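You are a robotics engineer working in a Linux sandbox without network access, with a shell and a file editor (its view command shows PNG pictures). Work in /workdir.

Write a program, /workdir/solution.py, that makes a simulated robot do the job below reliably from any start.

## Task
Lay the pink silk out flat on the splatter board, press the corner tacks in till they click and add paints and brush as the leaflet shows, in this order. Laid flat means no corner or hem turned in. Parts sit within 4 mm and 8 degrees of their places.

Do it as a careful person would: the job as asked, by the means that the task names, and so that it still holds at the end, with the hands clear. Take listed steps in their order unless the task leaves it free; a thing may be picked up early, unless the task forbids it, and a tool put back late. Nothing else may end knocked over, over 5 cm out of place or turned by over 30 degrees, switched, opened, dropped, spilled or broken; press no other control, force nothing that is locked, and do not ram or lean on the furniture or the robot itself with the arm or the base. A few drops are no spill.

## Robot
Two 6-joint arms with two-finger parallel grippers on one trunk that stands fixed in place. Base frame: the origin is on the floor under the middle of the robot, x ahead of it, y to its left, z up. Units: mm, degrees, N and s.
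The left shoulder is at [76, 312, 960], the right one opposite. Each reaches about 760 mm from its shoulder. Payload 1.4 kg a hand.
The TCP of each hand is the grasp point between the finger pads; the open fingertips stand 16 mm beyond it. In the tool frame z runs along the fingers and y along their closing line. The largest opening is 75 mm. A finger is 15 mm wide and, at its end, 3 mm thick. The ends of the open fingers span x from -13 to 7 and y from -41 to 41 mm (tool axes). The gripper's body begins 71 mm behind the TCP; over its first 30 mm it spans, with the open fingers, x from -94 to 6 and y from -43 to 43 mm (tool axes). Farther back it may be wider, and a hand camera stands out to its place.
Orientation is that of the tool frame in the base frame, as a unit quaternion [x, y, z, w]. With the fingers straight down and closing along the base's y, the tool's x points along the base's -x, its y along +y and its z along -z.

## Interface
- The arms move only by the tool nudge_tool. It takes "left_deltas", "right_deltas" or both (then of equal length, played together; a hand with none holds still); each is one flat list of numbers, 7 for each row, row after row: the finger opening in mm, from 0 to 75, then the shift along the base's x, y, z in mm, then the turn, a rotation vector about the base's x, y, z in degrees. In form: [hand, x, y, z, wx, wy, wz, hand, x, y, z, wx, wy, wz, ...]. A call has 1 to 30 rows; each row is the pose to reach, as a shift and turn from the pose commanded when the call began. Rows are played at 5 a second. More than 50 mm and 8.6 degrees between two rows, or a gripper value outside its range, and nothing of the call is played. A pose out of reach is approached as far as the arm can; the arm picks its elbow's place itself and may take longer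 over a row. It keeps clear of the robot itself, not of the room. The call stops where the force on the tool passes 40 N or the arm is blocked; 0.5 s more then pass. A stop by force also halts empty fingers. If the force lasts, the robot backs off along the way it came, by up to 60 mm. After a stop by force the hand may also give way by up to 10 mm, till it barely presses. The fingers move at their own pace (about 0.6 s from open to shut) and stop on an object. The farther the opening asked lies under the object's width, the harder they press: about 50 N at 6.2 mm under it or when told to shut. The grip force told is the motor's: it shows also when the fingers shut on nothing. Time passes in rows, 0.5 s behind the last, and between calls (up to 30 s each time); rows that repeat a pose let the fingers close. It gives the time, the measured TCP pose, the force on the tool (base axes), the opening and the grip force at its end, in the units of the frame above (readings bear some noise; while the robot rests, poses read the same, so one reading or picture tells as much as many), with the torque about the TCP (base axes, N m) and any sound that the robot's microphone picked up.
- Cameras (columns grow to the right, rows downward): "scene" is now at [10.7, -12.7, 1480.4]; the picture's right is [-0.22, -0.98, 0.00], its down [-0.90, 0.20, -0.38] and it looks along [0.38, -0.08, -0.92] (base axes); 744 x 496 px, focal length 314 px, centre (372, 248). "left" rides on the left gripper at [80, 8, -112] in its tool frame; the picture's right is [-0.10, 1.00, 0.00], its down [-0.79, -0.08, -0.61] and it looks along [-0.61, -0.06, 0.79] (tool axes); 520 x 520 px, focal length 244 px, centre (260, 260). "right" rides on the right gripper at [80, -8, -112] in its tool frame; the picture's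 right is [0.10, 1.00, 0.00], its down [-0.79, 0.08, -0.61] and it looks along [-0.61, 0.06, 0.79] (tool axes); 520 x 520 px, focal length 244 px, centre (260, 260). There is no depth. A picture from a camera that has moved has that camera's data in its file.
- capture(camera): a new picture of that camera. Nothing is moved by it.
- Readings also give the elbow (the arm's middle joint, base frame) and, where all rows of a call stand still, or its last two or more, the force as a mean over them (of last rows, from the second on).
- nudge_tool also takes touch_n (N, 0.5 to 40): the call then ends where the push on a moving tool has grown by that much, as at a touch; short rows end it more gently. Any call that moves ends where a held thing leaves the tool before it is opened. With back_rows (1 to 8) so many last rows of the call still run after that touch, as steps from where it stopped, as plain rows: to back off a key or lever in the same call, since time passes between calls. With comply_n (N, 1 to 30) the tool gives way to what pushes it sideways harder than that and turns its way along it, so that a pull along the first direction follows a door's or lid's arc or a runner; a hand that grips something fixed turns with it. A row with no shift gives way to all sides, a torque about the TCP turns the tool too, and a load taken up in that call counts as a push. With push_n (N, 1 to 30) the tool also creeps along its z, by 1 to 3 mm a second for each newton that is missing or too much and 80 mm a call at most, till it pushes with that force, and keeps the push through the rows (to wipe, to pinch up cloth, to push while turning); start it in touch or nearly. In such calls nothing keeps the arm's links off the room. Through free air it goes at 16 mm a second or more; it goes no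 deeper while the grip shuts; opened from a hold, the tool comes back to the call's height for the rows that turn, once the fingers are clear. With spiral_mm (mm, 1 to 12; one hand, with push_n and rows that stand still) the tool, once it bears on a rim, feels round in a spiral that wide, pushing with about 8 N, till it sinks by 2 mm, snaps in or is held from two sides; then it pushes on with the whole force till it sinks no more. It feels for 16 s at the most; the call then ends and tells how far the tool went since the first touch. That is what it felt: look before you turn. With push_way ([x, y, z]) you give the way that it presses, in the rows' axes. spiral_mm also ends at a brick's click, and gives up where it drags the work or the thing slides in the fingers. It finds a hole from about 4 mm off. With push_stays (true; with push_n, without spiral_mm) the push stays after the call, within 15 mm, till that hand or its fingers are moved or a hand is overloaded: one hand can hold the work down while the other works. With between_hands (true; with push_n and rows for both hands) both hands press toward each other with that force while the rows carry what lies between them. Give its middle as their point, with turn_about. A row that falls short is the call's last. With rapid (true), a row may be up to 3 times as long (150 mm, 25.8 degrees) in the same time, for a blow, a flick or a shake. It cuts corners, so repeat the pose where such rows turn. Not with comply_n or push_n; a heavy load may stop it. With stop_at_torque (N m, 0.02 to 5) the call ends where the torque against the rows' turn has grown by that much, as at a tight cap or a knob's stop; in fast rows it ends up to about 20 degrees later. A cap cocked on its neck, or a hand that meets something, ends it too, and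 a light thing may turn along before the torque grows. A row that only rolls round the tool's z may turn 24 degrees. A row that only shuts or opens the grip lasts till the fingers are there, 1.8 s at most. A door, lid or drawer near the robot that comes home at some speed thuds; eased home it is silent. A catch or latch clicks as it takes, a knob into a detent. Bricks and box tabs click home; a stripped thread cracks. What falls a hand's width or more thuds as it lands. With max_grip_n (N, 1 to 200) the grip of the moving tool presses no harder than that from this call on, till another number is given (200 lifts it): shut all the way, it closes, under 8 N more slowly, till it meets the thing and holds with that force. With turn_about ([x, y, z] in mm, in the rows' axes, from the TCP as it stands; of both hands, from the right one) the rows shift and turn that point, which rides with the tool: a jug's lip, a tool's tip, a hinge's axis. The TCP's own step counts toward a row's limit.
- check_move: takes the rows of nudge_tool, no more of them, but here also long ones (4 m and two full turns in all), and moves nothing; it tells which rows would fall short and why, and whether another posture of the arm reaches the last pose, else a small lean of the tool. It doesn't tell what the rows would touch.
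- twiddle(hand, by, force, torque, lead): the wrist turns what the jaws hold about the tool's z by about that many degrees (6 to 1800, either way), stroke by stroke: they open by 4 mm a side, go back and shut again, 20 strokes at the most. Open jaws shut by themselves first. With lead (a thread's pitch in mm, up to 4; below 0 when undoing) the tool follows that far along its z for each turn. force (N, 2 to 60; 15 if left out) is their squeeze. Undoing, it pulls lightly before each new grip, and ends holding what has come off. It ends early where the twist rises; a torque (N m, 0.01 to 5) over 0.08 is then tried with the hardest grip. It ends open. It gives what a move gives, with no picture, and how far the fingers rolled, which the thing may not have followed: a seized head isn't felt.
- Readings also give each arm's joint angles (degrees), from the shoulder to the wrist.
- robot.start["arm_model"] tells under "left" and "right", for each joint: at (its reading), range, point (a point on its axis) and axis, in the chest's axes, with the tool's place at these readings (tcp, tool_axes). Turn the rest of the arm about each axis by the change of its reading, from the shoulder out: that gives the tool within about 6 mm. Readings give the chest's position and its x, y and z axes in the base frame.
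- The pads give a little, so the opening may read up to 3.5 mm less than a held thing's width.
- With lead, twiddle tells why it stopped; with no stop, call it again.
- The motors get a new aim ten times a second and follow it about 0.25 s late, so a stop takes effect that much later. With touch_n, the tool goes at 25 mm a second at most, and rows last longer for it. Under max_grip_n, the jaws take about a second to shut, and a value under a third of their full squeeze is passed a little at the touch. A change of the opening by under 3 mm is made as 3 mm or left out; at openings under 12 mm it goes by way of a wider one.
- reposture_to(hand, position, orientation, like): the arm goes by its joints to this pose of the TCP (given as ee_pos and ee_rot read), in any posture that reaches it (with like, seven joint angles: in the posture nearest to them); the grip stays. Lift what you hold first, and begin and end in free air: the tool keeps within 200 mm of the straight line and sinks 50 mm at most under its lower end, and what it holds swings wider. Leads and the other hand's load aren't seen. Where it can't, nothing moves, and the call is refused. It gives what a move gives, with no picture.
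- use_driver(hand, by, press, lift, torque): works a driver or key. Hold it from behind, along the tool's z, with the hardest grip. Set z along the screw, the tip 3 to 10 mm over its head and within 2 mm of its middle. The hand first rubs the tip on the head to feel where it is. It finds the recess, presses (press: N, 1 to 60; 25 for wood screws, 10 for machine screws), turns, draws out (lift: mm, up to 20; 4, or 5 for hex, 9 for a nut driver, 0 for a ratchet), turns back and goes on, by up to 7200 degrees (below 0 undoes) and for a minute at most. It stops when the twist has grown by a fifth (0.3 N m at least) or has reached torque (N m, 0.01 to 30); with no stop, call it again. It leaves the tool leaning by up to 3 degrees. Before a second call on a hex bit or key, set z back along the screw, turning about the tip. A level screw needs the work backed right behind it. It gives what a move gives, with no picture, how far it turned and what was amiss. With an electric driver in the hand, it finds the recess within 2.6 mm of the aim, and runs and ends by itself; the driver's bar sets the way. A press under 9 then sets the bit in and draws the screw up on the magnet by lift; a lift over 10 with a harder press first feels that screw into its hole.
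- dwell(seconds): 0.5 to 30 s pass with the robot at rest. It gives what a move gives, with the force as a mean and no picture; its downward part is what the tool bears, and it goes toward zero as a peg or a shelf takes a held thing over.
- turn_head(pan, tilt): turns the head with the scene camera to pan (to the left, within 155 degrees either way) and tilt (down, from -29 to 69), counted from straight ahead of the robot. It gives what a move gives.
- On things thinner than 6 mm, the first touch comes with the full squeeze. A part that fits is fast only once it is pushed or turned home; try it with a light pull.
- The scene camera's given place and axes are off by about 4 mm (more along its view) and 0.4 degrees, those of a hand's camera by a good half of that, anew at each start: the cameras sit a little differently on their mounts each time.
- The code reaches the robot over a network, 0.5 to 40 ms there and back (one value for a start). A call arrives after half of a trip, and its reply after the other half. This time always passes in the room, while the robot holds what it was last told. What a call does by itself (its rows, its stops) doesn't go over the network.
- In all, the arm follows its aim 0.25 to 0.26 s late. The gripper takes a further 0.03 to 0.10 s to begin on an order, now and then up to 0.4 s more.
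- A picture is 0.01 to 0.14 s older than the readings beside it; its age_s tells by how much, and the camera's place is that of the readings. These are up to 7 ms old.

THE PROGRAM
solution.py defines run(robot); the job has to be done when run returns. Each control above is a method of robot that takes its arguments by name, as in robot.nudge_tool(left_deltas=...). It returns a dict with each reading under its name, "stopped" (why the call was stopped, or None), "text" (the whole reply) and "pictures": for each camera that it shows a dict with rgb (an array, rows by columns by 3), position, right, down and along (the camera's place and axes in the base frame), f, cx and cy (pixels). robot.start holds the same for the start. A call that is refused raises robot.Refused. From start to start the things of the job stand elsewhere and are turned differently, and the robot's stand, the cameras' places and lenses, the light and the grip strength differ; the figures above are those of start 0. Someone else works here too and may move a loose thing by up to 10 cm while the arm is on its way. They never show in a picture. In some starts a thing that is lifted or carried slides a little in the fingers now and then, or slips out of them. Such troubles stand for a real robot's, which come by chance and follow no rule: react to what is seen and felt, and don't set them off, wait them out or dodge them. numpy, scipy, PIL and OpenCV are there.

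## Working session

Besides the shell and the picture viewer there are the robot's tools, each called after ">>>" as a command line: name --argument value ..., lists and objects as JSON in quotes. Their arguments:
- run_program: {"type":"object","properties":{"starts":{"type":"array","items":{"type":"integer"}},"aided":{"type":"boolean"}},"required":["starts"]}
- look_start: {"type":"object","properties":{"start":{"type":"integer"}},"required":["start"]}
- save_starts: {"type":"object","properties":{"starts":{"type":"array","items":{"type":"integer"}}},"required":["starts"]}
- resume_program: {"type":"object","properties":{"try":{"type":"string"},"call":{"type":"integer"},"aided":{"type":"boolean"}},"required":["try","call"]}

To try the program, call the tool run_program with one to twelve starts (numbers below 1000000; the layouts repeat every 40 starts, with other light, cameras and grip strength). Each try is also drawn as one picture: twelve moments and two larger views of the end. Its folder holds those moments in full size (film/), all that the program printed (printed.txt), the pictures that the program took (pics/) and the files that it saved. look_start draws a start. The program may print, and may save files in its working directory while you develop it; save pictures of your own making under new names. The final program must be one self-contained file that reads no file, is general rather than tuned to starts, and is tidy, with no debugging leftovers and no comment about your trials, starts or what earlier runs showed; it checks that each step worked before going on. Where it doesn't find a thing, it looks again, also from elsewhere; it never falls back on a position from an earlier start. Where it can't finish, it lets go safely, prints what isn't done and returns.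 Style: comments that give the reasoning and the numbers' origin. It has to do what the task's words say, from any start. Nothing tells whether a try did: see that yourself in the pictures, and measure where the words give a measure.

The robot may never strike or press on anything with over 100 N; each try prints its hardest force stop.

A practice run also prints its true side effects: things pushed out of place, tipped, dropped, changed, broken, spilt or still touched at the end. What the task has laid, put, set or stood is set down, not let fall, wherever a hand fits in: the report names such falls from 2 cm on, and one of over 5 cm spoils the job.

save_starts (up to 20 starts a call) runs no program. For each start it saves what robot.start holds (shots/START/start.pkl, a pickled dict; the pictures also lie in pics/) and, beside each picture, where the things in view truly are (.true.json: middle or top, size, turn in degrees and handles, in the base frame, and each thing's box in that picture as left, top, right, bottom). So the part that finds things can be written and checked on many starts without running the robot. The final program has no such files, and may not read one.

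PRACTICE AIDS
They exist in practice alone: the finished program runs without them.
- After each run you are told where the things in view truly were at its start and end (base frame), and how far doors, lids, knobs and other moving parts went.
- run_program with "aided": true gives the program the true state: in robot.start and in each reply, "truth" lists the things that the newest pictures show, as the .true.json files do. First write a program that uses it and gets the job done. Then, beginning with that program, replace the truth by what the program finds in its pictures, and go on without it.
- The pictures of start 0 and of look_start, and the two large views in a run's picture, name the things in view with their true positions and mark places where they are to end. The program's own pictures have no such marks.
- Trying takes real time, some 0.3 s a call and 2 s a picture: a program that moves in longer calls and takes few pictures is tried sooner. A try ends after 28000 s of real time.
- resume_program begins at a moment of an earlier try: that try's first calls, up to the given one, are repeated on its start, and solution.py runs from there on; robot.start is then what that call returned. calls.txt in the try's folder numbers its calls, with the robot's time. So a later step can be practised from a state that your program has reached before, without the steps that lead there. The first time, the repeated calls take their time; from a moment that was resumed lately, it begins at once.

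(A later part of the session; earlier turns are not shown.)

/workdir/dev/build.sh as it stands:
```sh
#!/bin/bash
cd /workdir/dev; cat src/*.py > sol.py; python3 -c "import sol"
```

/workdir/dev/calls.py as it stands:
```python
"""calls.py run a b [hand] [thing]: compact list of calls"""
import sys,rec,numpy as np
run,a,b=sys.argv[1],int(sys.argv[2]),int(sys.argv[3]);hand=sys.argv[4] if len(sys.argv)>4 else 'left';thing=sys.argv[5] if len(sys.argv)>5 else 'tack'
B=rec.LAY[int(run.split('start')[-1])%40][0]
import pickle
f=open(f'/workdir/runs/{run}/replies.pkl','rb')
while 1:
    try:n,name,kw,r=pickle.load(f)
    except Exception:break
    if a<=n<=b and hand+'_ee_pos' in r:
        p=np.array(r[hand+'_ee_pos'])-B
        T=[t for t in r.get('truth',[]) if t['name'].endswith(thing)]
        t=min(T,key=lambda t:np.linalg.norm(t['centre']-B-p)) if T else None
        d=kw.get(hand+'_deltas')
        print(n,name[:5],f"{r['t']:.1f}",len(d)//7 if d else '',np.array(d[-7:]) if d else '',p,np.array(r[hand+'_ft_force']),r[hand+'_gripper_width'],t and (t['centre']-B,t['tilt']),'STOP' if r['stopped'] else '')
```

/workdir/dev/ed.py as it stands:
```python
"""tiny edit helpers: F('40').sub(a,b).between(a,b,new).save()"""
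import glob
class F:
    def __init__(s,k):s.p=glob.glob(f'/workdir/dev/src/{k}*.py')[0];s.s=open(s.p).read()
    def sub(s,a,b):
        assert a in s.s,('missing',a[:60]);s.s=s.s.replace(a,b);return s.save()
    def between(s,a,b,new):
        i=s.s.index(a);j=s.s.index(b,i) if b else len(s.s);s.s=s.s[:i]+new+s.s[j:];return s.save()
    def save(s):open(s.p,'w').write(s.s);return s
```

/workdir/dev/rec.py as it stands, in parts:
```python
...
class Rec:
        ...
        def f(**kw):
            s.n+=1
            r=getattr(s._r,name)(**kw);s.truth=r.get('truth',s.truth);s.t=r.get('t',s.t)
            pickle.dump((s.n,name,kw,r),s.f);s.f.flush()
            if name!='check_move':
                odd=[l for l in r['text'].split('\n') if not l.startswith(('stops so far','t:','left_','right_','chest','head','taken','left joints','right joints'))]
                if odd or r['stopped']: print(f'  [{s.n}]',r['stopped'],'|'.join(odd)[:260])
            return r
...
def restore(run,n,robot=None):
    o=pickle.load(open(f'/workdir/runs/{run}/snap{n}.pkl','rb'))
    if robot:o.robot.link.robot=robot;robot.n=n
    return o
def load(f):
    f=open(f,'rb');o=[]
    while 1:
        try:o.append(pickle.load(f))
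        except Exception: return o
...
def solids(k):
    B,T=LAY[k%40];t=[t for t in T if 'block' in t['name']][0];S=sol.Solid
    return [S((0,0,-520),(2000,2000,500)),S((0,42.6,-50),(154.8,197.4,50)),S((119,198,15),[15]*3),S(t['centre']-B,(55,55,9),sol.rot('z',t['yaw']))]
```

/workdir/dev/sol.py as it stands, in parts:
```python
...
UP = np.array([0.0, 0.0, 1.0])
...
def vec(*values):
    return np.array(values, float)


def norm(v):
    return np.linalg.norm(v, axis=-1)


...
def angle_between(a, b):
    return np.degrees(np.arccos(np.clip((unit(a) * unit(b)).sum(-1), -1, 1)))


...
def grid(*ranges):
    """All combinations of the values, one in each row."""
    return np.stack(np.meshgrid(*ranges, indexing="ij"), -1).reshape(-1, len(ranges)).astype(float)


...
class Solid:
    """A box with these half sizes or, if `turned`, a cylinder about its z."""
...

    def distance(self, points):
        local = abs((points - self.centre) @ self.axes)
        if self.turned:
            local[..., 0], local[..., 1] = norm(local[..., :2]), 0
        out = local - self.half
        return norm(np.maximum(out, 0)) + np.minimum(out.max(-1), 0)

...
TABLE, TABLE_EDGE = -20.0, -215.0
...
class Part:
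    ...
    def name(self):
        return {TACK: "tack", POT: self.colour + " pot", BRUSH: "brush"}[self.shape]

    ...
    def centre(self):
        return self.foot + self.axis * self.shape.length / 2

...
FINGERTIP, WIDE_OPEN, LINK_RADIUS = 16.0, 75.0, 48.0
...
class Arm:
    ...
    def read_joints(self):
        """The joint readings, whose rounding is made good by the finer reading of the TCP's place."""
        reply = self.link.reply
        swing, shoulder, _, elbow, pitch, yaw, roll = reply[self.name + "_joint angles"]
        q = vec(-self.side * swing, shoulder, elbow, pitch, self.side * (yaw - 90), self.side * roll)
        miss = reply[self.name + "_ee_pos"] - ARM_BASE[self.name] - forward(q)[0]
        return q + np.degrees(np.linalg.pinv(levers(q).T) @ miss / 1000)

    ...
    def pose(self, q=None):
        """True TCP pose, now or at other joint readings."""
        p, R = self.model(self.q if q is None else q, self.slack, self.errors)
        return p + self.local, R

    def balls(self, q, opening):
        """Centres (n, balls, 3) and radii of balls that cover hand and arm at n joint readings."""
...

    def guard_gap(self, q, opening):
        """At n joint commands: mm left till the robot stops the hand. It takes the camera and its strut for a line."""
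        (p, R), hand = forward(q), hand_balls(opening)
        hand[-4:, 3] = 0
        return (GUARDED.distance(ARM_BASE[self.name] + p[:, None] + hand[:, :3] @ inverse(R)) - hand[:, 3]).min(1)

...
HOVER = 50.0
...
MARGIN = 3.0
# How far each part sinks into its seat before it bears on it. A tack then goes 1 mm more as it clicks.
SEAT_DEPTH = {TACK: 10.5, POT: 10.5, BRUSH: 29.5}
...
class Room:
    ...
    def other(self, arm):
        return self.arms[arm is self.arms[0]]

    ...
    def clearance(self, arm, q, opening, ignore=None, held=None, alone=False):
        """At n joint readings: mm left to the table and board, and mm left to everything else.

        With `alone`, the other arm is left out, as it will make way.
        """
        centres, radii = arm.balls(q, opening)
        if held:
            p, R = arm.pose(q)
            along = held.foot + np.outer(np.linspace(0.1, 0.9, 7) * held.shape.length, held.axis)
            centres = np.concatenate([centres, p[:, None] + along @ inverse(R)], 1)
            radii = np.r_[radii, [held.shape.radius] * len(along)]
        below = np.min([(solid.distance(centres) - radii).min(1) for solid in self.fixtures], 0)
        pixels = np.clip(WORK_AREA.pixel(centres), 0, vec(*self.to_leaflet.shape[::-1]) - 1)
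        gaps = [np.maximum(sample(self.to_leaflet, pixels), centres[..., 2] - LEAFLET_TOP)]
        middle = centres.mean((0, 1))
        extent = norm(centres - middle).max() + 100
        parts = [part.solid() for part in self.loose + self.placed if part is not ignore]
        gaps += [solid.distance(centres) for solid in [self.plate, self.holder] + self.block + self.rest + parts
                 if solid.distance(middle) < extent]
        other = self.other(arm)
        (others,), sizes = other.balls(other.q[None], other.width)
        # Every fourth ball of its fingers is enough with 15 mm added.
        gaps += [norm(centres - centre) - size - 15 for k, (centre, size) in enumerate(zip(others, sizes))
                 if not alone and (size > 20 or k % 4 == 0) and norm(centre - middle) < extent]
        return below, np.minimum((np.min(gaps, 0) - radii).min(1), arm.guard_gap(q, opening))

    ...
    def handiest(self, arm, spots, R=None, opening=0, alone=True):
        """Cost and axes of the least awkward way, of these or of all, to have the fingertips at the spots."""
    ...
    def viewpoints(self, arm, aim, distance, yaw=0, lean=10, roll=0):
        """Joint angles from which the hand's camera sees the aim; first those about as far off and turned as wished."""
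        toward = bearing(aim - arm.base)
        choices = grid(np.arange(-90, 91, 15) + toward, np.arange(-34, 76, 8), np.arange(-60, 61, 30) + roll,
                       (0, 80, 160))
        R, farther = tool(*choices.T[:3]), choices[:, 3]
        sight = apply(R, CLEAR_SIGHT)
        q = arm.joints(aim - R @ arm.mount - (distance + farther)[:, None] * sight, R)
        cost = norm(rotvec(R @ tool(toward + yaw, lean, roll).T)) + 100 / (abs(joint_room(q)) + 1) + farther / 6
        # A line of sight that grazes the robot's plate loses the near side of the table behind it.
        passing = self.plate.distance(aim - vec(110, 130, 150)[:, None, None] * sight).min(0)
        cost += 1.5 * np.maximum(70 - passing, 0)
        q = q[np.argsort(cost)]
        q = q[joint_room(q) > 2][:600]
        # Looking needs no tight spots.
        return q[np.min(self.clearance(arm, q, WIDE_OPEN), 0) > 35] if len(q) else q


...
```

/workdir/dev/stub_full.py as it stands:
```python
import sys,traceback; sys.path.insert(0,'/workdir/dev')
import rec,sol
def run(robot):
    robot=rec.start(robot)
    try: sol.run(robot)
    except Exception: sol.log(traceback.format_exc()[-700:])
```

View /workdir/v/a.png

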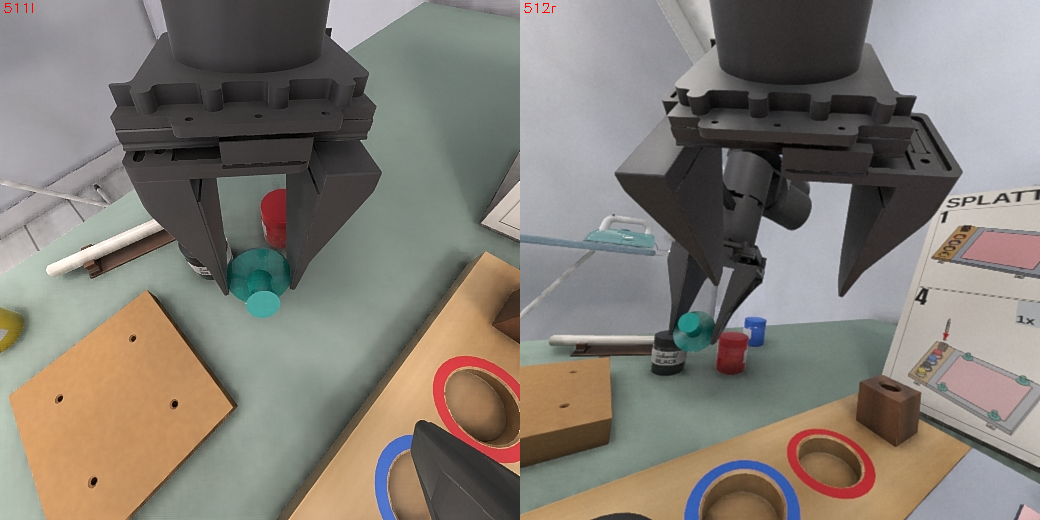

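```bash
cd /workdir/dev && cat > t_touch.py <<'EOF'
import rec,sol,glob,sys
from sol import *
def go(run,ns):
    n=[int(f.split('snap')[1][:-4]) for f in glob.glob(f'/workdir/runs/{run}/snap*.pkl')][0]
    o=rec.restore(run,n);rb=o.robot;room=o.room
    rep={r[0]:r for r in rec.load(f'/workdir/runs/{run}/replies.pkl') if r[0] in ns}
    for n in ns:
        if 'left_ee_pos' not in rep[n][3]:continue
        rb.link.reply=rep[n][3]
        for a in rb.arms:a.q=a.read_joints();a.local*=0
        (a,),ra=rb.left.balls(rb.left.q[None],rb.left.width);(b,),r2=rb.right.balls(rb.right.q[None],rb.right.width)
        D=norm(a[:,None]-b[None])-ra[:,None]-r2[None];i,j=np.unravel_index(D.argmin(),D.shape)
        print(run,n,rb.left.force,rb.right.force,'gap',D.min().round(),i-len(a),j-len(a),a[i].round(),b[j].round(),np.round(room.clearance(rb.right,rb.right.q[None],75)).ravel())
        p,R=rb.left.pose();print('   right ball in left tool frame',((b[j]-p)@R).round(),r2[j].round(),end='');p,R=rb.right.pose();print('  own',((b[j]-p)@R).round(),' left ball in right frame',((a[i]-p)@R).round())
if __name__=='__main__':
    go('048_start49',[509,513,521,525]);go('047_start75',[537,538,542,550])
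EOF
python3 t_touch.py; ls ../runs/048_start49/film | head -20
```

```text
048_start49 509 [-4.4  8.5 -1.1] [  2.5 -13.    2.6] gap -4.0 -9 -36 [-13. 260. 182.] [-29. 247. 173.] [92. 51.]
   right ball in left tool frame [ 105.   -4. -107.] 8.0  own [-50.  44. -42.]  left ball in right frame [-69.  39. -31.]
048_start49 513 [-4.4  6.6  2.5] [ 5.5 -7.  -0.9] gap -5.0 -9 -36 [-18. 258. 155.] [-35. 245. 155.] [76. 51.]
   right ball in left tool frame [ 106.   -2. -115.] 8.0  own [-50.  44. -42.]  left ball in right frame [-63.  39. -25.]
048_start49 521 [-9.5 13.1  7.9] [  7.1 -11.5   1. ] gap -6.0 -8 -36 [-12. 250. 139.] [-20. 231. 146.] [67. 56.]
   right ball in left tool frame [ 107.    5. -124.] 8.0  own [-50.  44. -42.]  left ball in right frame [-58.  51. -23.]
048_start49 525 [-9.8 13.4 -4.6] [  6.8 -13.2   5. ] gap -6.0 -8 -36 [  2. 255. 164.] [ -7. 237. 166.] [85. 56.]
   right ball in left tool frame [ 107.    6. -120.] 8.0  own [-50.  44. -42.]  left ball in right frame [-60.  50. -25.]
047_start75 537 [-2.   0.8 -0.5] [ 1.3 -0.2 -1.1] gap 422.0 -23 -8 [115. 233. 221.] [  -6. -202.  201.] [ 57. 129.]
   right ball in left tool frame [  55. -494.  -62.] 19.0  own [  86.    8. -120.]  left ball in right frame [380. 329.  -2.]
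047_start75 538 [ 3.1 11.2  3.4] [-1.8 -9.6 -2.4] gap 1.0 -29 -8 [ -35. -192.  198.] [ -17. -216.  198.] [54. -3.]
   right ball in left tool frame [-89. -43. -37.] 19.0  own [  86.    8. -120.]  left ball in right frame [ 113.    6. -108.]
047_start75 542 [ 4.1  6.5 -1.4] [-3.4 -6.7  2.2] gap -2.0 -29 -8 [ -38. -190.  184.] [ -24. -206.  168.] [25. -6.]
   right ball in left tool frame [-74. -43. -32.] 19.0  own [  86.    8. -120.]  left ball in right frame [ 112.    5. -125.]
047_start75 550 [ 7.  10.1  0.4] [-8.9 -9.6  2.2] gap -4.0 -37 -8 [ -22. -174.  151.] [  -6. -191.  151.] [ 9. -7.]
   right ball in left tool frame [-67. -41. -27.] 19.0  own [  86.    8. -120.]  left ball in right frame [ 107.    3. -112.]
00_0s.png
01_59s.png
02_103s.png
03_183s.png
04_271s.png
05_443s.png
06_525s.png
07_654s.png
08_865s.png
09_1074s.png
10_1193s.png
11_1296s.png
```

```bash
cd /workdir/dev && cat > t_touch2.py <<'EOF'
import rec,sol,glob,sys,pickle,multiprocessing as mp
from sol import *
def go(d):
    run=d.split('/')[-1]
    s=glob.glob(d+'/snap*.pkl')
    if not s:return ''
    try:o=rec.restore(run,int(s[0].split('snap')[1][:-4]))
    except Exception as e:return run+' x'
    rb=o.robot;f=open(d+'/replies.pkl','rb');G=[];guard=[]
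    while 1:
        try:n,name,kw,r=pickle.load(f)
        except Exception:break
        if name!='nudge_tool':continue
        rb.link.reply=r
        for a in rb.arms:a.q=a.read_joints();a.local=a.local*0
        (a,),ra=rb.left.balls(rb.left.q[None],rb.left.width);(b,),r2=rb.right.balls(rb.right.q[None],rb.right.width)
        g=(norm(a[:,None]-b[None])-ra[:,None]-r2[None]).min();G.append((round(g),n))
        if 'other arm' in r['text']:guard.append((n,round(g)))
    return f'{run} min {min(G)} n<10: {sum(g<10 for g,n in G)} guard {guard}'
if __name__=='__main__':
    import os
    D=[d for p in sys.argv[1:] for d in sorted(glob.glob('/workdir/runs/'+p)) if os.path.exists(d+'/replies.pkl')]
    for s in mp.Pool(2).map(go,D):print(s)
EOF
timeout 550 python3 t_touch2.py '041*' '044*' '047*' '048*'; head -22 src/10_geometry.py
```

```text
041_start117 min (40, 385) n<10: 0 guard []
041_start185 min (19, 338) n<10: 0 guard []
041_start60 min (-5, 986) n<10: 14 guard []
041_start61 min (4, 677) n<10: 4 guard []
041_start67 min (28, 316) n<10: 0 guard []
041_start71 min (27, 362) n<10: 0 guard []
041_start72 min (7, 620) n<10: 2 guard []
041_start74 min (30, 400) n<10: 0 guard []
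041_start76 min (2, 413) n<10: 2 guard []
041_start78 min (12, 451) n<10: 0 guard []
041_start79 min (10, 294) n<10: 0 guard []
041_start90 min (27, 449) n<10: 0 guard []
044_start404 min (15, 512) n<10: 0 guard []
044_start408 min (18, 303) n<10: 0 guard []
044_start414 min (-11, 704) n<10: 3 guard []
044_start422 min (20, 943) n<10: 0 guard []
044_start487 min (1, 783) n<10: 2 guard []
044_start492 min (25, 371) n<10: 0 guard []
044_start515 min (42, 319) n<10: 0 guard []
044_start518 min (12, 480) n<10: 0 guard []
047_start0 min (12, 389) n<10: 0 guard []
047_start13 min (27, 502) n<10: 0 guard []
047_start16 min (28, 383) n<10: 0 guard []
047_start18 min (13, 335) n<10: 0 guard []
047_start2 min (43, 415) n<10: 0 guard []
047_start29 min (27, 388) n<10: 0 guard []
047_start37 min (37, 273) n<10: 0 guard []
047_start66 min (35, 419) n<10: 0 guard []
047_start75 min (-4, 545) n<10: 12 guard []
047_start9 min (38, 530) n<10: 0 guard []
048_start1 min (29, 401) n<10: 0 guard []
048_start11 min (21, 401) n<10: 0 guard []
048_start15 min (35, 476) n<10: 0 guard []
048_start2 min (42, 331) n<10: 0 guard []
048_start24 min (24, 297) n<10: 0 guard []
048_start3 min (-20, 638) n<10: 12 guard [(308, 24), (309, 24)]
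048_start487 min (0, 594) n<10: 4 guard [(326, 21)]
048_start49 min (-6, 517) n<10: 12 guard []
048_start6 min (28, 394) n<10: 0 guard []
048_start66 min (46, 275) n<10: 0 guard []
"""Set up the splatter board: silk, tacks, paints and brush, in that order.

All places are in the board's frame: origin in the middle of the drawn square,
x away from the robot, y toward the wooden strip, z up. Units: mm, degrees, N.
"""
from contextlib import suppress
from copy import copy

import cv2
import numpy as np
from scipy.spatial.transform import Rotation

UP = np.array([0.0, 0.0, 1.0])
HANDS = ("left", "right")


class Trouble(Exception):
    """A step did not work out; whoever catches it tries again or gives up."""


# ---------------------------------------------------------------- geometry
```

```bash
cd /workdir/dev && python3 - <<'EOF'
from ed import F
F('10').sub('''from scipy.spatial.transform import Rotation
''','''from scipy.spatial.distance import cdist
from scipy.spatial.transform import Rotation
''')
F('50').sub('''        other = self.other(arm)
        (others,), sizes = other.balls(other.q[None], other.width)
        # Every fourth ball of its fingers is enough with 15 mm added.
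        gaps += [norm(centres - centre) - size - 15 for k, (centre, size) in enumerate(zip(others, sizes))
                 if not alone and (size > 20 or k % 4 == 0) and norm(centre - middle) < extent]
''','''        if not alone:
            gaps.append(self.other(arm).distance(centres) - APART)
''').sub('''        return q[np.min(self.clearance(arm, q, WIDE_OPEN), 0) > 35] if len(q) else q
''','''        q = q[np.min(self.clearance(arm, q, WIDE_OPEN), 0) > 35] if len(q) else q
        if len(q) and self.other(arm).held:
            # The hand that is watched will go down, and its command as far again when it presses.
            centres, radii = arm.balls(q, WIDE_OPEN)
            gaps = [self.other(arm).distance(centres + depth * UP) - radii for depth in (HOVER, 2 * HOVER)]
            q = q[np.min(gaps, (0, 2)) > 2 * APART]
        return q
''').sub('''# How far each part sinks''','''# The arms keep this much further from each other than from things, as neither's place is exactly known.
APART = 15.0
# How far each part sinks''')
F('40').sub('''    def guard_gap(''','''    def distance(self, points):
        """From these points to the hand and arm as they are now."""
        (centres,), radii = self.balls(self.q[None], self.width)
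        return (cdist(points.reshape(-1, 3), centres) - radii).min(1).reshape(points.shape[:-1])

    def guard_gap(''')
EOF
./build.sh; awk 'length>120' src/*.py; cat src/60_silk.py
```

```text
# ---------------------------------------------------------- laying the silk

# Pictures brighter than this burn out both silk and board.
GLARE = 1.08
# Fingers that start less than 40 mm apart raise no fold. They pinch just inside a corner and close across
# one hem: a slanting pinch would draw the corner into a cone and roll a hem under.
PINCH, FROM_HEM, FROM_SIDE = 42.0, 29.0, 16.0
# Pressed on with so many newtons, the silk goes with the fingers and slips on the board.
DRAG = 6.0
# The pinched corner's way to the near left of the square: x, y, height and the hand's yaw. The silk swings
# in behind that corner; this bow leaves it about square to the board.
DRAWING = ((50, -110, 45, 45), (35, 20, 45, 60), (-52, 88, 35, 78), (-52, 86, 6, 78))
# While it is smoothed, the silk stays off the wells and the leaflet and does not hang far over the board's edges.
SILK_BOUNDS = vec(-172, -190, 0), vec(168, 172, 0)


class Laying:
    """Getting the silk onto the board, flat and square."""

    def __init__(self, robot):
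        self.robot, self.room = robot, robot.room
        self.nudged = None              # the corner that was just moved a little
        self.losses = np.zeros((4, 2))  # what such a move at each corner is known to miss
        self.doubtful = False           # whether the head's picture alone may mislead

    def inspect(self):
        """The silk as the head sees it or, if that is dazzled or in doubt, as the hands do too."""
        robot = self.robot
        for arm in robot.arms:
            robot.park(arm)
        views = [robot.overview()]
        if self.doubtful or views[0].gain.max() > GLARE:
            for arm in robot.arms:
                for aim, twist in (((0, 30, 0), 0), ((0, -60, 0), 40), ((-40, -150, 0), -30), ((-40, -330, 0), 0)):
                    views += robot.look_at(arm, vec(*aim), 340, twist, 10, twist)
                robot.park(arm)
        silk = Silk(views)
        log("silk", silk)
        return silk

    def carry(self, arm, spot, yaw, step=20.0):
        """Take the pinched fold to this spot, leaning out no more than the reach demands."""
        outward = np.cross(heading(bearing(spot - arm.base)), UP)
        for lean in range(8, 70, 4):
            R = turn(lean * outward) @ tool(yaw)
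            room = joint_room(arm.line(spot - R @ TIP, R))
            if room[-1] > 12 and room.min() > 3:
                break
        arm.move(spot - R @ TIP, R, step)
        # A single fold reads 1.5 mm or more.
        if arm.width < 0.7:
            raise Trouble("the silk is not in the fingers")
        return R

    def draw(self, silk):
        """Pinch a corner and draw the silk across the board by it. It mostly unfolds as it trails."""
        arm, choices = self.robot.right, []
        for corner in silk.corners() + [Corner(silk.centre, heading(-120), 20)]:
            spot = corner.place + FROM_SIDE * corner.hem + FROM_HEM * np.cross(UP, corner.hem)
            spot[2] = ground(spot)
            turns = grid(bearing(corner.hem) + vec(180, 0), (0, 15, 30))
            cost, R = self.room.handiest(arm, [spot], tool(*turns.T), PINCH)
            # The corner that is already at the near left need not be drawn over the rest.
            choices.append((cost / 3 + corner.flaw + angle_between(spot - silk.centre, QUARTERS[1]) / 30, spot, R))
        cost, spot, R = min(choices, key=lambda choice: choice[0])
        if cost == np.inf:
            raise Trouble("the silk is out of reach")
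        self.robot.press_on(arm, spot, R, PINCH, DRAG)
        arm.grip(0)
        log("pinch", spot, bearing(-R[:, 0]), arm.width)
        arm.push = 0 * UP
        arm.move(spot - R @ TIP + 6 * UP, R, step=3)
        arm.touching = False
        if spot[1] < -120:
            way = [(*spot[:2], 45, 55)]
        else:
            # From the board it is lifted till it hangs free and let down at the right, to get the same run.
            way = [(*spot[:2], 300, 45), (0, -260, 300, 45), (30, -220, 170, 45)]
        for *spot, yaw in way + list(DRAWING):
            R = self.carry(arm, vec(*spot), yaw, step=min(20, spot[2]))
        arm.touching, arm.push = True, -DRAG * UP
        arm.move(vec(*spot[:2], 1) - R @ TIP, R, step=3)
        # The hand leans, so it opens with only its near finger on the silk, which then draws the pinched fold out.
        arm.opening, finger = PINCH, TIP - (0, np.sign(R[2, 1]) * PINCH / 2, 0)
        arm.move(vec(-62, 90, 1) - R @ finger, R, step=3)
        arm.move(vec(-95, 110, 1) - R @ finger, R, step=5)
        self.robot.lift(arm)

    def slide(self, spot, shift):
        """Put shut fingers on the silk at this spot and draw it along, without leaving the board."""
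        spot, end = np.clip([spot, spot + shift], 12 - BOARD_HALF, BOARD_HALF - 12) * (1, 1, 0)
        self.nudged = None
        choices = [(*self.room.handiest(arm, [spot, end]), arm) for arm in self.robot.arms]
        cost, R, arm = min(choices, key=lambda choice: choice[0])
        if cost == np.inf:
            raise Trouble("no hand reaches that part of the silk")
        self.robot.press_on(arm, spot, R, 0, DRAG)
        # The first millimetre or so is lost in the gears' play and the cloth's stretch.
        goal = aim = vec(*(arm.pose()[0] + end - spot + 1.3 * unit(shift))[:2], 1 - (R @ TIP)[2])
        # Friction holds the soft arm back; what is still missing is added to the aim.
        for _ in range(5):
            arm.move(aim, R, step=5)
            missing = (goal - arm.pose()[0]) * (1, 1, 0)
            if missing @ unit(shift) < 0.7:
                break
            aim = aim + 0.8 * missing
        log("slid", arm.name, spot[:2], shift[:2])
        self.robot.lift(arm)

    def smooth(self, silk):
        """Draw the silk along its shorter diagonal: folds straighten, and a flap under the trailing end unrolls."""
        ends = silk.lacks > silk.lacks.max() - 1e-6
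        a, b = silk.tips[~ends]
        middle, reach = (a + b) / 2, min(14 + silk.lacks.max() / 2, 45)
        low, high = (bound - extreme(silk.outline, 0) for bound, extreme in zip(SILK_BOUNDS, (np.min, np.max)))
        shifts = np.clip(QUARTERS[ends] * reach - middle, low, high)
        k = (shifts * QUARTERS[ends]).sum(1).argmax()
        # Drawn from the line between its two good tips, it does not swing round. 30 mm in, the fingers
        # also have any flap at this end under them, and don't roll that further.
        way = unit(np.cross(a - b, UP))
        way *= np.sign(way @ QUARTERS[ends][k])
        self.slide(silk.outline[angle_between(silk.outline - middle, way).argmin()] - 30 * way, shifts[k])

    def straighten(self, silk):
        """Draw the corner that falls shortest out to its place. Pushing might raise a fold."""
        short = silk.shortfalls
        # Landing and lifting, the soft arm drags the silk by a few mm, and at one corner always the same way.
        if self.nudged is not None:
            self.losses[self.nudged] = np.clip(self.losses[self.nudged] + 0.7 * short[self.nudged], -5, 5)
        k = norm(np.maximum(short, 0)).argmax()
        shift = QUARTERS[k] * vec(*short[k] + self.losses[k], 0)
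        self.slide(silk.tips[k] + 30 * unit(silk.centre - silk.tips[k]), shift)
        self.nudged = k if norm(short[k]) < 8 else None

    def lay(self):
        """Work on the silk until it is seen to fill the square."""
        least, idle = np.inf, 0
        for count in range(60):
            silk = self.inspect()
            # Within 1.5 mm is the aim; the longer that takes, the more of the 4 mm allowed will do.
            flat, placed = silk.lacks.max() < 8, abs(silk.shortfalls).max() < min(1.5 + count / 20, 2.7)
            if placed and silk.miss < 7:
                return
            # A bulge between well placed corners may be the lamp's glare on the board. 20 moves mostly do the job.
            if (placed or count > 20) and not self.doubtful:
                self.doubtful = True
                continue
            try:
                # Once a tack is in, the silk can only be slid about under it.
                if (idle > 4 or abs(silk.centre[:2]).max() > 90) and not self.room.placed:
                    least, idle = np.inf, 0
                    self.draw(silk)
                elif flat and not placed:
                    self.straighten(silk)
                else:
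                    idle = 0 if silk.lacks.max() < least - 3 else idle + 1
                    least = min(least, silk.lacks.max())
                    self.smooth(silk)
            except Trouble as trouble:
                log("trouble", trouble)
                self.robot.withdraw()
        raise Trouble("the silk does not lie flat in the square")

    def keep(self):
        """Lay the silk anew if the head and the hands agree that it has been moved by nearly the 4 mm allowed."""
        for _ in range(2):
            silk = self.inspect()
            if abs(silk.shortfalls).max() < 3.7 and silk.miss < 10:
                return
            self.doubtful = True
        self.lay()
```

```bash
cd /workdir/dev && grep -c 'hold block' ../runs/0[34]*/out.txt | grep -v ':0' | tr '\n' ' '; grep -h 'hold block' ../runs/04*/out.txt | cut -c1-120 | head; cat > t_touch3.py <<'EOF'
import rec,sol,glob,sys,pickle,multiprocessing as mp
from sol import *
def go(d):
    run=d.split('/')[-1]
    s=glob.glob(d+'/snap*.pkl')
    if not s:return ''
    o=rec.restore(run,int(s[0].split('snap')[1][:-4]))
    rb=o.robot;room=o.room;f=open(d+'/replies.pkl','rb');P=[];T=[];M=[];last=None
    while 1:
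        try:n,name,kw,r=pickle.load(f)
        except Exception:break
        if name!='nudge_tool':continue
        rb.link.reply=r
        for a in rb.arms:
            a.q=a.read_joints();a.local=a.local*0
            (c,),ra=a.balls(a.q[None],a.width)
            g=room.plate.distance(c)-ra;P.append((round(g.min()),n,a.name[0],int(g.argmin()-len(g))))
            g=np.min([s.distance(c[-21:]) for s in room.fixtures+[room.holder]],0)-ra[-21:];T.append((round(g.min()),n,a.name[0],int(g.argmin()-21)))
            if last and a.name+'_deltas' not in kw:M.append((round(float(norm(vec(*r[a.name+'_ee_pos'])-last[a.name+'_ee_pos'])),1),n,a.name[0]))
        last=r
    return f'{run} plate {min(P)} table {min(T)} idle moved {max(M)}'
if __name__=='__main__':
    import os
    D=[d for p in sys.argv[1:] for d in sorted(glob.glob('/workdir/runs/'+p)) if os.path.exists(d+'/replies.pkl')]
    for s in mp.Pool(2).map(go,D):print(s)
EOF
timeout 550 python3 t_touch3.py '044*' '047*' '048*'
```

```text
../runs/036_start61/out.txt:1 ../runs/037_start61/out.txt:1 ../runs/039_start61/out.txt:3 ../runs/040_start61/out.txt:2 ../runs/041_start61/out.txt:2 [209 338s] hold block [-110.2  375.    -2. ] 19.22 59.0 [-26.9  13.3   5.1]
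[292 533s] hold block [-79.3 334.6  -2. ] 14.39 41.0 [-25.1  15.7  15.1]
[427 685s] hold block [-108.4  357.    -2. ] 16.3 59.0 [-23.7  16.1   5.2]
[668 1165s] hold block [-96.1 341.4  -2. ] 22.36 59.0 [-25.2  14.4  16.7]
044_start404 plate (46, 649, 'r', -8) table (4, 710, 'l', -9) idle moved (1.8, 298, 'l')
044_start408 plate (13, 296, 'l', -9) table (8, 329, 'l', -21) idle moved (1.5, 187, 'l')
044_start414 plate (26, 289, 'r', -8) table (7, 323, 'r', -8) idle moved (8.0, 705, 'l')
044_start422 plate (9, 668, 'l', -8) table (3, 983, 'l', -9) idle moved (2.5, 136, 'l')
044_start487 plate (19, 914, 'l', -9) table (13, 663, 'l', -8) idle moved (3.7, 339, 'r')
044_start492 plate (48, 384, 'l', -9) table (-7, 279, 'l', -8) idle moved (1.4, 237, 'l')
044_start515 plate (-2, 482, 'r', -15) table (49, 297, 'r', -9) idle moved (1.2, 371, 'l')
044_start518 plate (49, 558, 'l', -9) table (5, 351, 'l', -9) idle moved (1.9, 440, 'l')
047_start0 plate (26, 187, 'r', -8) table (-4, 311, 'r', -9) idle moved (1.2, 270, 'l')
047_start13 plate (23, 188, 'r', -19) table (13, 213, 'r', -8) idle moved (1.4, 419, 'l')
047_start16 plate (11, 414, 'l', -9) table (0, 289, 'l', -8) idle moved (1.3, 296, 'l')
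047_start18 plate (18, 635, 'l', -9) table (8, 451, 'r', -9) idle moved (1.0, 572, 'l')
047_start2 plate (13, 344, 'l', -9) table (4, 723, 'l', -8) idle moved (2.8, 332, 'l')
047_start29 plate (7, 147, 'r', -8) table (16, 543, 'l', -8) idle moved (1.5, 511, 'l')
047_start37 plate (19, 308, 'l', -8) table (17, 557, 'l', -9) idle moved (1.2, 207, 'l')
047_start66 plate (14, 582, 'l', -8) table (31, 830, 'l', -8) idle moved (1.3, 403, 'l')
047_start75 plate (8, 527, 'r', -47) table (10, 464, 'l', -9) idle moved (32.4, 555, 'r')
047_start9 plate (37, 394, 'r', -9) table (4, 583, 'r', -8) idle moved (1.3, 563, 'r')
048_start1 plate (30, 155, 'r', -8) table (18, 564, 'l', -9) idle moved (1.1, 429, 'l')
048_start11 plate (24, 340, 'r', -19) table (-1, 228, 'r', -8) idle moved (1.1, 473, 'l')
048_start15 plate (23, 494, 'l', -9) table (16, 253, 'l', -8) idle moved (1.6, 303, 'l')
048_start2 plate (13, 274, 'l', -8) table (2, 510, 'l', -8) idle moved (1.3, 348, 'l')
048_start24 plate (21, 503, 'l', -9) table (18, 561, 'l', -8) idle moved (1.1, 585, 'r')
048_start3 plate (20, 227, 'r', -8) table (10, 255, 'r', -8) idle moved (8.1, 640, 'l')
048_start487 plate (17, 743, 'l', -9) table (9, 471, 'l', -8) idle moved (1.7, 480, 'l')
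048_start49 plate (34, 756, 'l', -9) table (18, 449, 'r', -8) idle moved (42.1, 526, 'l')
048_start6 plate (18, 512, 'l', -9) table (16, 609, 'l', -9) idle moved (1.1, 407, 'l')
048_start66 plate (19, 400, 'l', -8) table (30, 628, 'l', -9) idle moved (2.2, 19, 'l')
```

```bash
cd /workdir/dev && python3 calls.py 044_start492 274 282 left tack;  python3 calls.py 047_start0 305 314 right tack; ./o 044_start492 150 | grep -E '^\[2[4-8]. .*(plan|pressed|down)';./o 047_start0 150 | grep -E '^\[(2[6-9]|3[01]). .*(plan|pressed|down)'
```

```text
274 nudge 400.8 1 [ 0.  -0.9  1.7 -4.7 -0.   0.   0.1] [121.9  90.8  54.7] [ 2.  -1.2 -0.8] 15.4 (array([131.,  95.,  24.]), 2) 
275 nudge 401.9 3 [  0.  -12.5   8.1 -46.3   2.5   4.    0. ] [121.3  91.6  42. ] [ 2.4 -1.5 -0.5] 15.7 (array([130.,  96.,  14.]), 2) 
276 nudge 402.6 1 [ 0.  -0.9 -1.  -5.2  0.3 -0.2  0.1] [121.1  90.9  37.6] [ 1.2 -1.3  2.1] 15.7 (array([131.,  95.,  10.]), 3) 
277 nudge 403.7 3 [  0.  -30.7  19.  -56.9   4.9   7.7  -0.2] [119.5  90.2  33.7] [-1.8  0.6  8.4] 15.4 (array([131.,  95.,   9.]), 3) 
278 nudge 404.8 3 [  0.  -22.3  12.5 -34.3   3.3   5.2  -0.2] [117.7  88.8  30.8] [-2.9  2.2 13.1] 15.4 (array([131.,  95.,   8.]), 2) 
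279 nudge 405.9 3 [  0.  -15.8  13.8 -25.    2.1   3.7   0.6] [118.3  90.7  28.1] [-5.2  2.2 18. ] 15.7 (array([131.,  95.,   8.]), 2) 
280 nudge 407.4 5 [  0.   80.5 -53.  147.3 -13.3 -20.3   0.2] [122.   90.5  38.1] [ 0.1 -0.5 -1.3] 15.7 (array([131.,  95.,   8.]), 2) 
281 nudge 408.4 1 [35.6  0.   0.   0.   0.   0.   0. ] [121.4  90.2  37.4] [0.  1.3 0.1] 35.6 (array([131.,  95.,   8.]), 0) 
282 nudge 409.5 3 [35.6  3.8  0.8 32.8 -0.5 -1.3 -0.3] [123.5  90.7  65.6] [-1.9  1.3 -0.3] 35.6 (array([131.,  95.,   8.]), 0) 
305 nudge 467.7 2 [ 0.  -0.9 -3.1  3.  -0.   0.7 -0.3] [124.9  97.5  53.1] [ 2.5  2.6 -1.7] 15.2 (array([131.,  95.,  24.]), 2) 
306 nudge 468.4 1 [  0.    2.2  -4.1 -13.8  -0.5   0.9  -0.3] [125.3  95.9  52. ] [-2.6 -1.1  0.7] 15.2 (array([131.,  94.,  24.]), 1) 
307 nudge 469.5 3 [  0.  -13.7  -0.4 -30.1  -1.5   2.7   0.3] [123.6  99.   38.5] [1.9 1.1 0.3] 15.2 (array([130.,  95.,  11.]), 1) 
308 nudge 470.2 1 [ 0.  -0.7  1.1 -5.3 -0.  -0.   0.1] [123.7  98.8  35.9] [-0.6  0.4  3.5] 15.2 (array([131.,  95.,   9.]), 1) 
309 nudge 471.4 3 [  0.  -33.  -15.6 -51.6  -3.8   8.5  -0. ] [122.9  98.1  32.9] [-1.6 -1.   8.3] 15.2 (array([131.,  95.,   9.]), 2) 
310 nudge 472.5 3 [  0.  -21.6 -10.9 -30.   -2.5   5.4  -0.1] [121.7  98.9  30.2] [-3.4 -1.  14.3] 15.2 (array([131.,  95.,   9.]), 1) 
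311 nudge 473.6 3 [  0.  -16.5 -11.1 -22.3  -1.7   3.7  -0.4] [121.9  96.7  27.4] [-4.5 -2.  17.3] 15.2 (array([131.,  95.,   8.]), 1) 
312 nudge 475.1 5 [  0.   86.3  38.3 134.2   9.7 -21.   -0.1] [125.4  98.4  37.1] [ 2.2  1.  -2.6] 15.2 (array([131.,  95.,   8.]), 1) 
313 nudge 476.9 1 [35.6  0.   0.   0.   0.   0.   0. ] [125.1  98.2  36.2] [ 1.3  0.3 -0.6] 35.5 (array([131.,  95.,   8.]), 0) 
314 nudge 478.0 3 [35.6  3.4  1.3 32.6  0.6 -0.9 -0.3] [126.3  96.8  62.6] [ 0.  -0.9 -0.8] 35.5 (array([131.,  95.,   8.]), 0) 
[241 368s] plan 4.78 left 50.0 [131. 95. 9.] [0. 0. 1.]
[276 403s] down [0.2 0.1 -1.4] [1.2 -1.3 2.1] <tack [131.3 95. 7.6] tilt 0@139 q0.00 err [0.3 0. -2.4] t3>
[279 406s] pressed 15 [-5.2 2.2 18. ] True <tack [127.9 94.6 -2. ] tilt 0@18 q0.00 err [-3.1 -0.4 -10. ] t2>
[260 406s] down [-1.7 -0.1 0.5] [1. -1.2 0.2] <tack [-132.7 -95.1 9.5] tilt 0@-72 q0.00 err [-1.7 -0.1 -0.5] t1>
[263 409s] pressed 15 [-0.6 0.8 16.7] True <tack [-134.7 -92.1 1.5] tilt 0@-38 q0.00 err [-3.7 2.9 -6.5] t0>
[274 428s] plan 5.73 right 55.0 [131. 95. 9.] [0. 0. 1.]
[308 470s] down [-0.4 -0.5 -1.3] [-0.6 0.4 3.5] <tack [130.6 94.5 7.7] tilt 0@-13 q0.00 err [-0.4 -0.5 -1.3] t1>
[311 474s] pressed 15 [-4.5 -2. 17.3] True <tack [127.2 94.5 -0.9] tilt 1@10 q0.00 err [-3.8 -0.5 -8.9] t1>
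```

```bash
cd /workdir/dev && python3 - <<'EOF'
import rec,sol,glob
from sol import *
run='041_start61'
s=glob.glob(f'/workdir/runs/{run}/snap*.pkl')
o=rec.restore(run,int(s[0].split('snap')[1][:-4]));rb=o.robot;room=o.room
rep={r[0]:r for r in rec.load(f'/workdir/runs/{run}/replies.pkl') if r[1]=='nudge_tool'}
room.block=[rec.solids(61)[3]];b=room.block[0];room.block=[Solid((*b.centre[:2],TABLE),(55,55,18),b.axes)]
for n,off in ((209,(-26.9,13.3)),(292,(-25.1,15.7)),(427,(-23.7,16.1)),(668,(-25.2,14.4))):
    rb.link.reply=rep[n][3]
    for a in rb.arms:a.q=a.read_joints()
    holder=min(rb.arms,key=lambda a:a.pose()[0][2]);arm=room.other(holder)
    foot=holder.pose()[0]
    (block,)=room.block
    spots = block.centre + grid(*[np.linspace(-0.75, 0.75, 7)] * 2, [1]) * block.half @ block.axes.T
    out=[]
    for spot in sorted(spots, key=lambda spot: norm(spot - (block.centre + foot) / 2)):
        cost,R=room.handiest(arm,[spot],alone=False)
        if cost<40:out.append((int(norm((spot-(block.centre+foot)/2)[:2])),int(cost),int(angle_between(R[:,2],-UP))))
    print(n,holder.name,holder.pose()[0],block.centre,out[:8])
EOF
```

```text
209 left [ 97.9 103.8  17.6] [-95. 350. -20.] [(98, 15, 59), (107, 15, 59), (110, 34, 59), (116, 15, 59), (117, 15, 59), (126, 15, 59), (127, 15, 59), (136, 15, 59)]Traceback (most recent call last):
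  File "<stdin>", line 9, in <module>
KeyError: 292
```

```bash
cd /workdir/dev && cat > t_block.py <<'EOF'
import rec,sol,glob
from sol import *
for run,ns in (('040_start61',(209,292)),('041_start61',(427,668))):
  s=glob.glob(f'/workdir/runs/{run}/snap*.pkl')
  o=rec.restore(run,int(s[0].split('snap')[1][:-4]));rb=o.robot;room=o.room
  rep={r[0]:r for r in rec.load(f'/workdir/runs/{run}/replies.pkl') if r[1]=='nudge_tool'}
  room.block=[rec.solids(61)[3]];b=room.block[0];room.block=[Solid((*b.centre[:2],TABLE),(55,55,18),b.axes)]
  for n in ns:
    rb.link.reply=rep[n][3]
    for a in rb.arms:a.q=a.read_joints()
    holder=min(rb.arms,key=lambda a:a.pose()[0][2]);arm=room.other(holder)
    foot=holder.pose()[0]
    (block,)=room.block
    spots = block.centre + grid(*[np.linspace(-0.75, 0.75, 7)] * 2, [1]) * block.half @ block.axes.T
    for sol.APART in (15,5):
      out=[]
      for spot in sorted(spots, key=lambda spot: norm(spot - (block.centre + foot) / 2)):
        cost,R=room.handiest(arm,[spot],alone=False)
        if cost<40:out.append((int(norm((spot-(block.centre+foot)/2)[:2])),int(cost),int(angle_between(R[:,2],-UP))))
      print(n,holder.name,holder.pose()[0],block.centre,out[:8])
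EOF
python3 t_block.py
```

```text
Traceback (most recent call last):
  File "/workdir/dev/t_block.py", line 5, in <module>
    o=rec.restore(run,int(s[0].split('snap')[1][:-4]));rb=o.robot;room=o.room
                          ~^^^
IndexError: list index out of range
```

```bash
cd /workdir/dev && sed -i "s#s=glob.glob(f'/workdir/runs/{run}/snap#s=glob.glob(f'/workdir/runs/041_start61/snap#; s#rec.restore(run,#rec.restore('041_start61',#" t_block.py && python3 t_block.py
```

```text
209 right [-111.8  320.1   28.5] [-95. 350. -20.] [(42, 16, 59), (43, 22, 59), (46, 16, 59), (47, 35, 59), (53, 16, 59), (55, 18, 59), (56, 16, 59), (56, 16, 59)]
209 right [-111.8  320.1   28.5] [-95. 350. -20.] [(29, 18, 59), (34, 19, 59), (42, 16, 59), (43, 16, 59), (43, 16, 59), (45, 19, 59), (46, 16, 59), (47, 16, 59)]
292 right [-110.7  302.4   35.9] [-95. 350. -20.] [(23, 16, 59), (25, 12, 50), (31, 11, 41), (35, 24, 59), (36, 11, 41), (38, 12, 41), (38, 7, 5), (41, 16, 50)]
292 right [-110.7  302.4   35.9] [-95. 350. -20.] [(8, 17, 59), (12, 12, 41), (21, 17, 59), (23, 11, 41), (24, 12, 41), (25, 9, 5), (31, 12, 41), (31, 6, 5)]
427 right [-114.8  315.3   25.8] [-95. 350. -20.] [(19, 18, 59), (29, 17, 59), (31, 16, 59), (32, 16, 59), (36, 25, 59), (39, 14, 41), (41, 16, 59), (44, 18, 59)]
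427 right [-114.8  315.3   25.8] [-95. 350. -20.] [(5, 21, 59), (10, 24, 59), (18, 16, 59), (19, 16, 59), (23, 20, 59), (29, 14, 41), (31, 12, 50), (32, 11, 41)]
668 right [-111.1  311.    36. ] [-95. 350. -20.] [(21, 19, 59), (29, 10, 41), (33, 15, 50), (34, 4, 5), (35, 15, 50), (38, 18, 59), (39, 4, 5), (40, 6, 5)]
668 right [-111.1  311.    36. ] [-95. 350. -20.] [(9, 11, 41), (20, 18, 50), (21, 8, 5), (22, 10, 41), (27, 26, 59), (29, 4, 5), (33, 4, 5), (34, 4, 5)]
```

```bash
cd /workdir/dev && python3 - <<'EOF'
from ed import F
F('50').sub('''.distance(centres) - APART)''','''.distance(centres))''').sub('''> 2 * APART]''','''> 20]''').sub('''# The arms keep this much further from each other than from things, as neither's place is exactly known.
APART = 15.0
''','')
F('40').sub('''        """From these points to the hand and arm as they are now."""
''','''        """From these points to hand and arm as they are now, taken 30 % stouter, about as the robot's guard does."""
''').sub('''centres) - radii).min(1).reshape''','''centres) - 1.3 * radii).min(1).reshape''')
EOF
./build.sh; awk 'length>120' src/*.py; sed -i 's/in (15,5)/in (15,)/' t_block.py; python3 t_block.py; cd ..; cp dev/stub_full.py solution.py
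```

```text
209 right [-111.8  320.1   28.5] [-95. 350. -20.] [(29, 23, 59), (34, 27, 59), (42, 16, 59), (43, 16, 59), (43, 16, 59), (45, 28, 59), (46, 16, 59), (47, 16, 59)]
292 right [-110.7  302.4   35.9] [-95. 350. -20.] [(8, 16, 59), (12, 17, 59), (12, 11, 41), (18, 23, 59), (21, 12, 41), (23, 11, 41), (24, 12, 41), (25, 10, 5)]
427 right [-114.8  315.3   25.8] [-95. 350. -20.] [(5, 25, 59), (10, 38, 59), (18, 16, 59), (19, 16, 59), (23, 17, 59), (25, 18, 59), (29, 16, 59), (31, 13, 50)]
668 right [-111.1  311.    36. ] [-95. 350. -20.] [(9, 11, 41), (10, 18, 59), (20, 9, 5), (21, 5, 5), (22, 9, 32), (22, 30, 59), (27, 14, 50), (29, 4, 5)]
```

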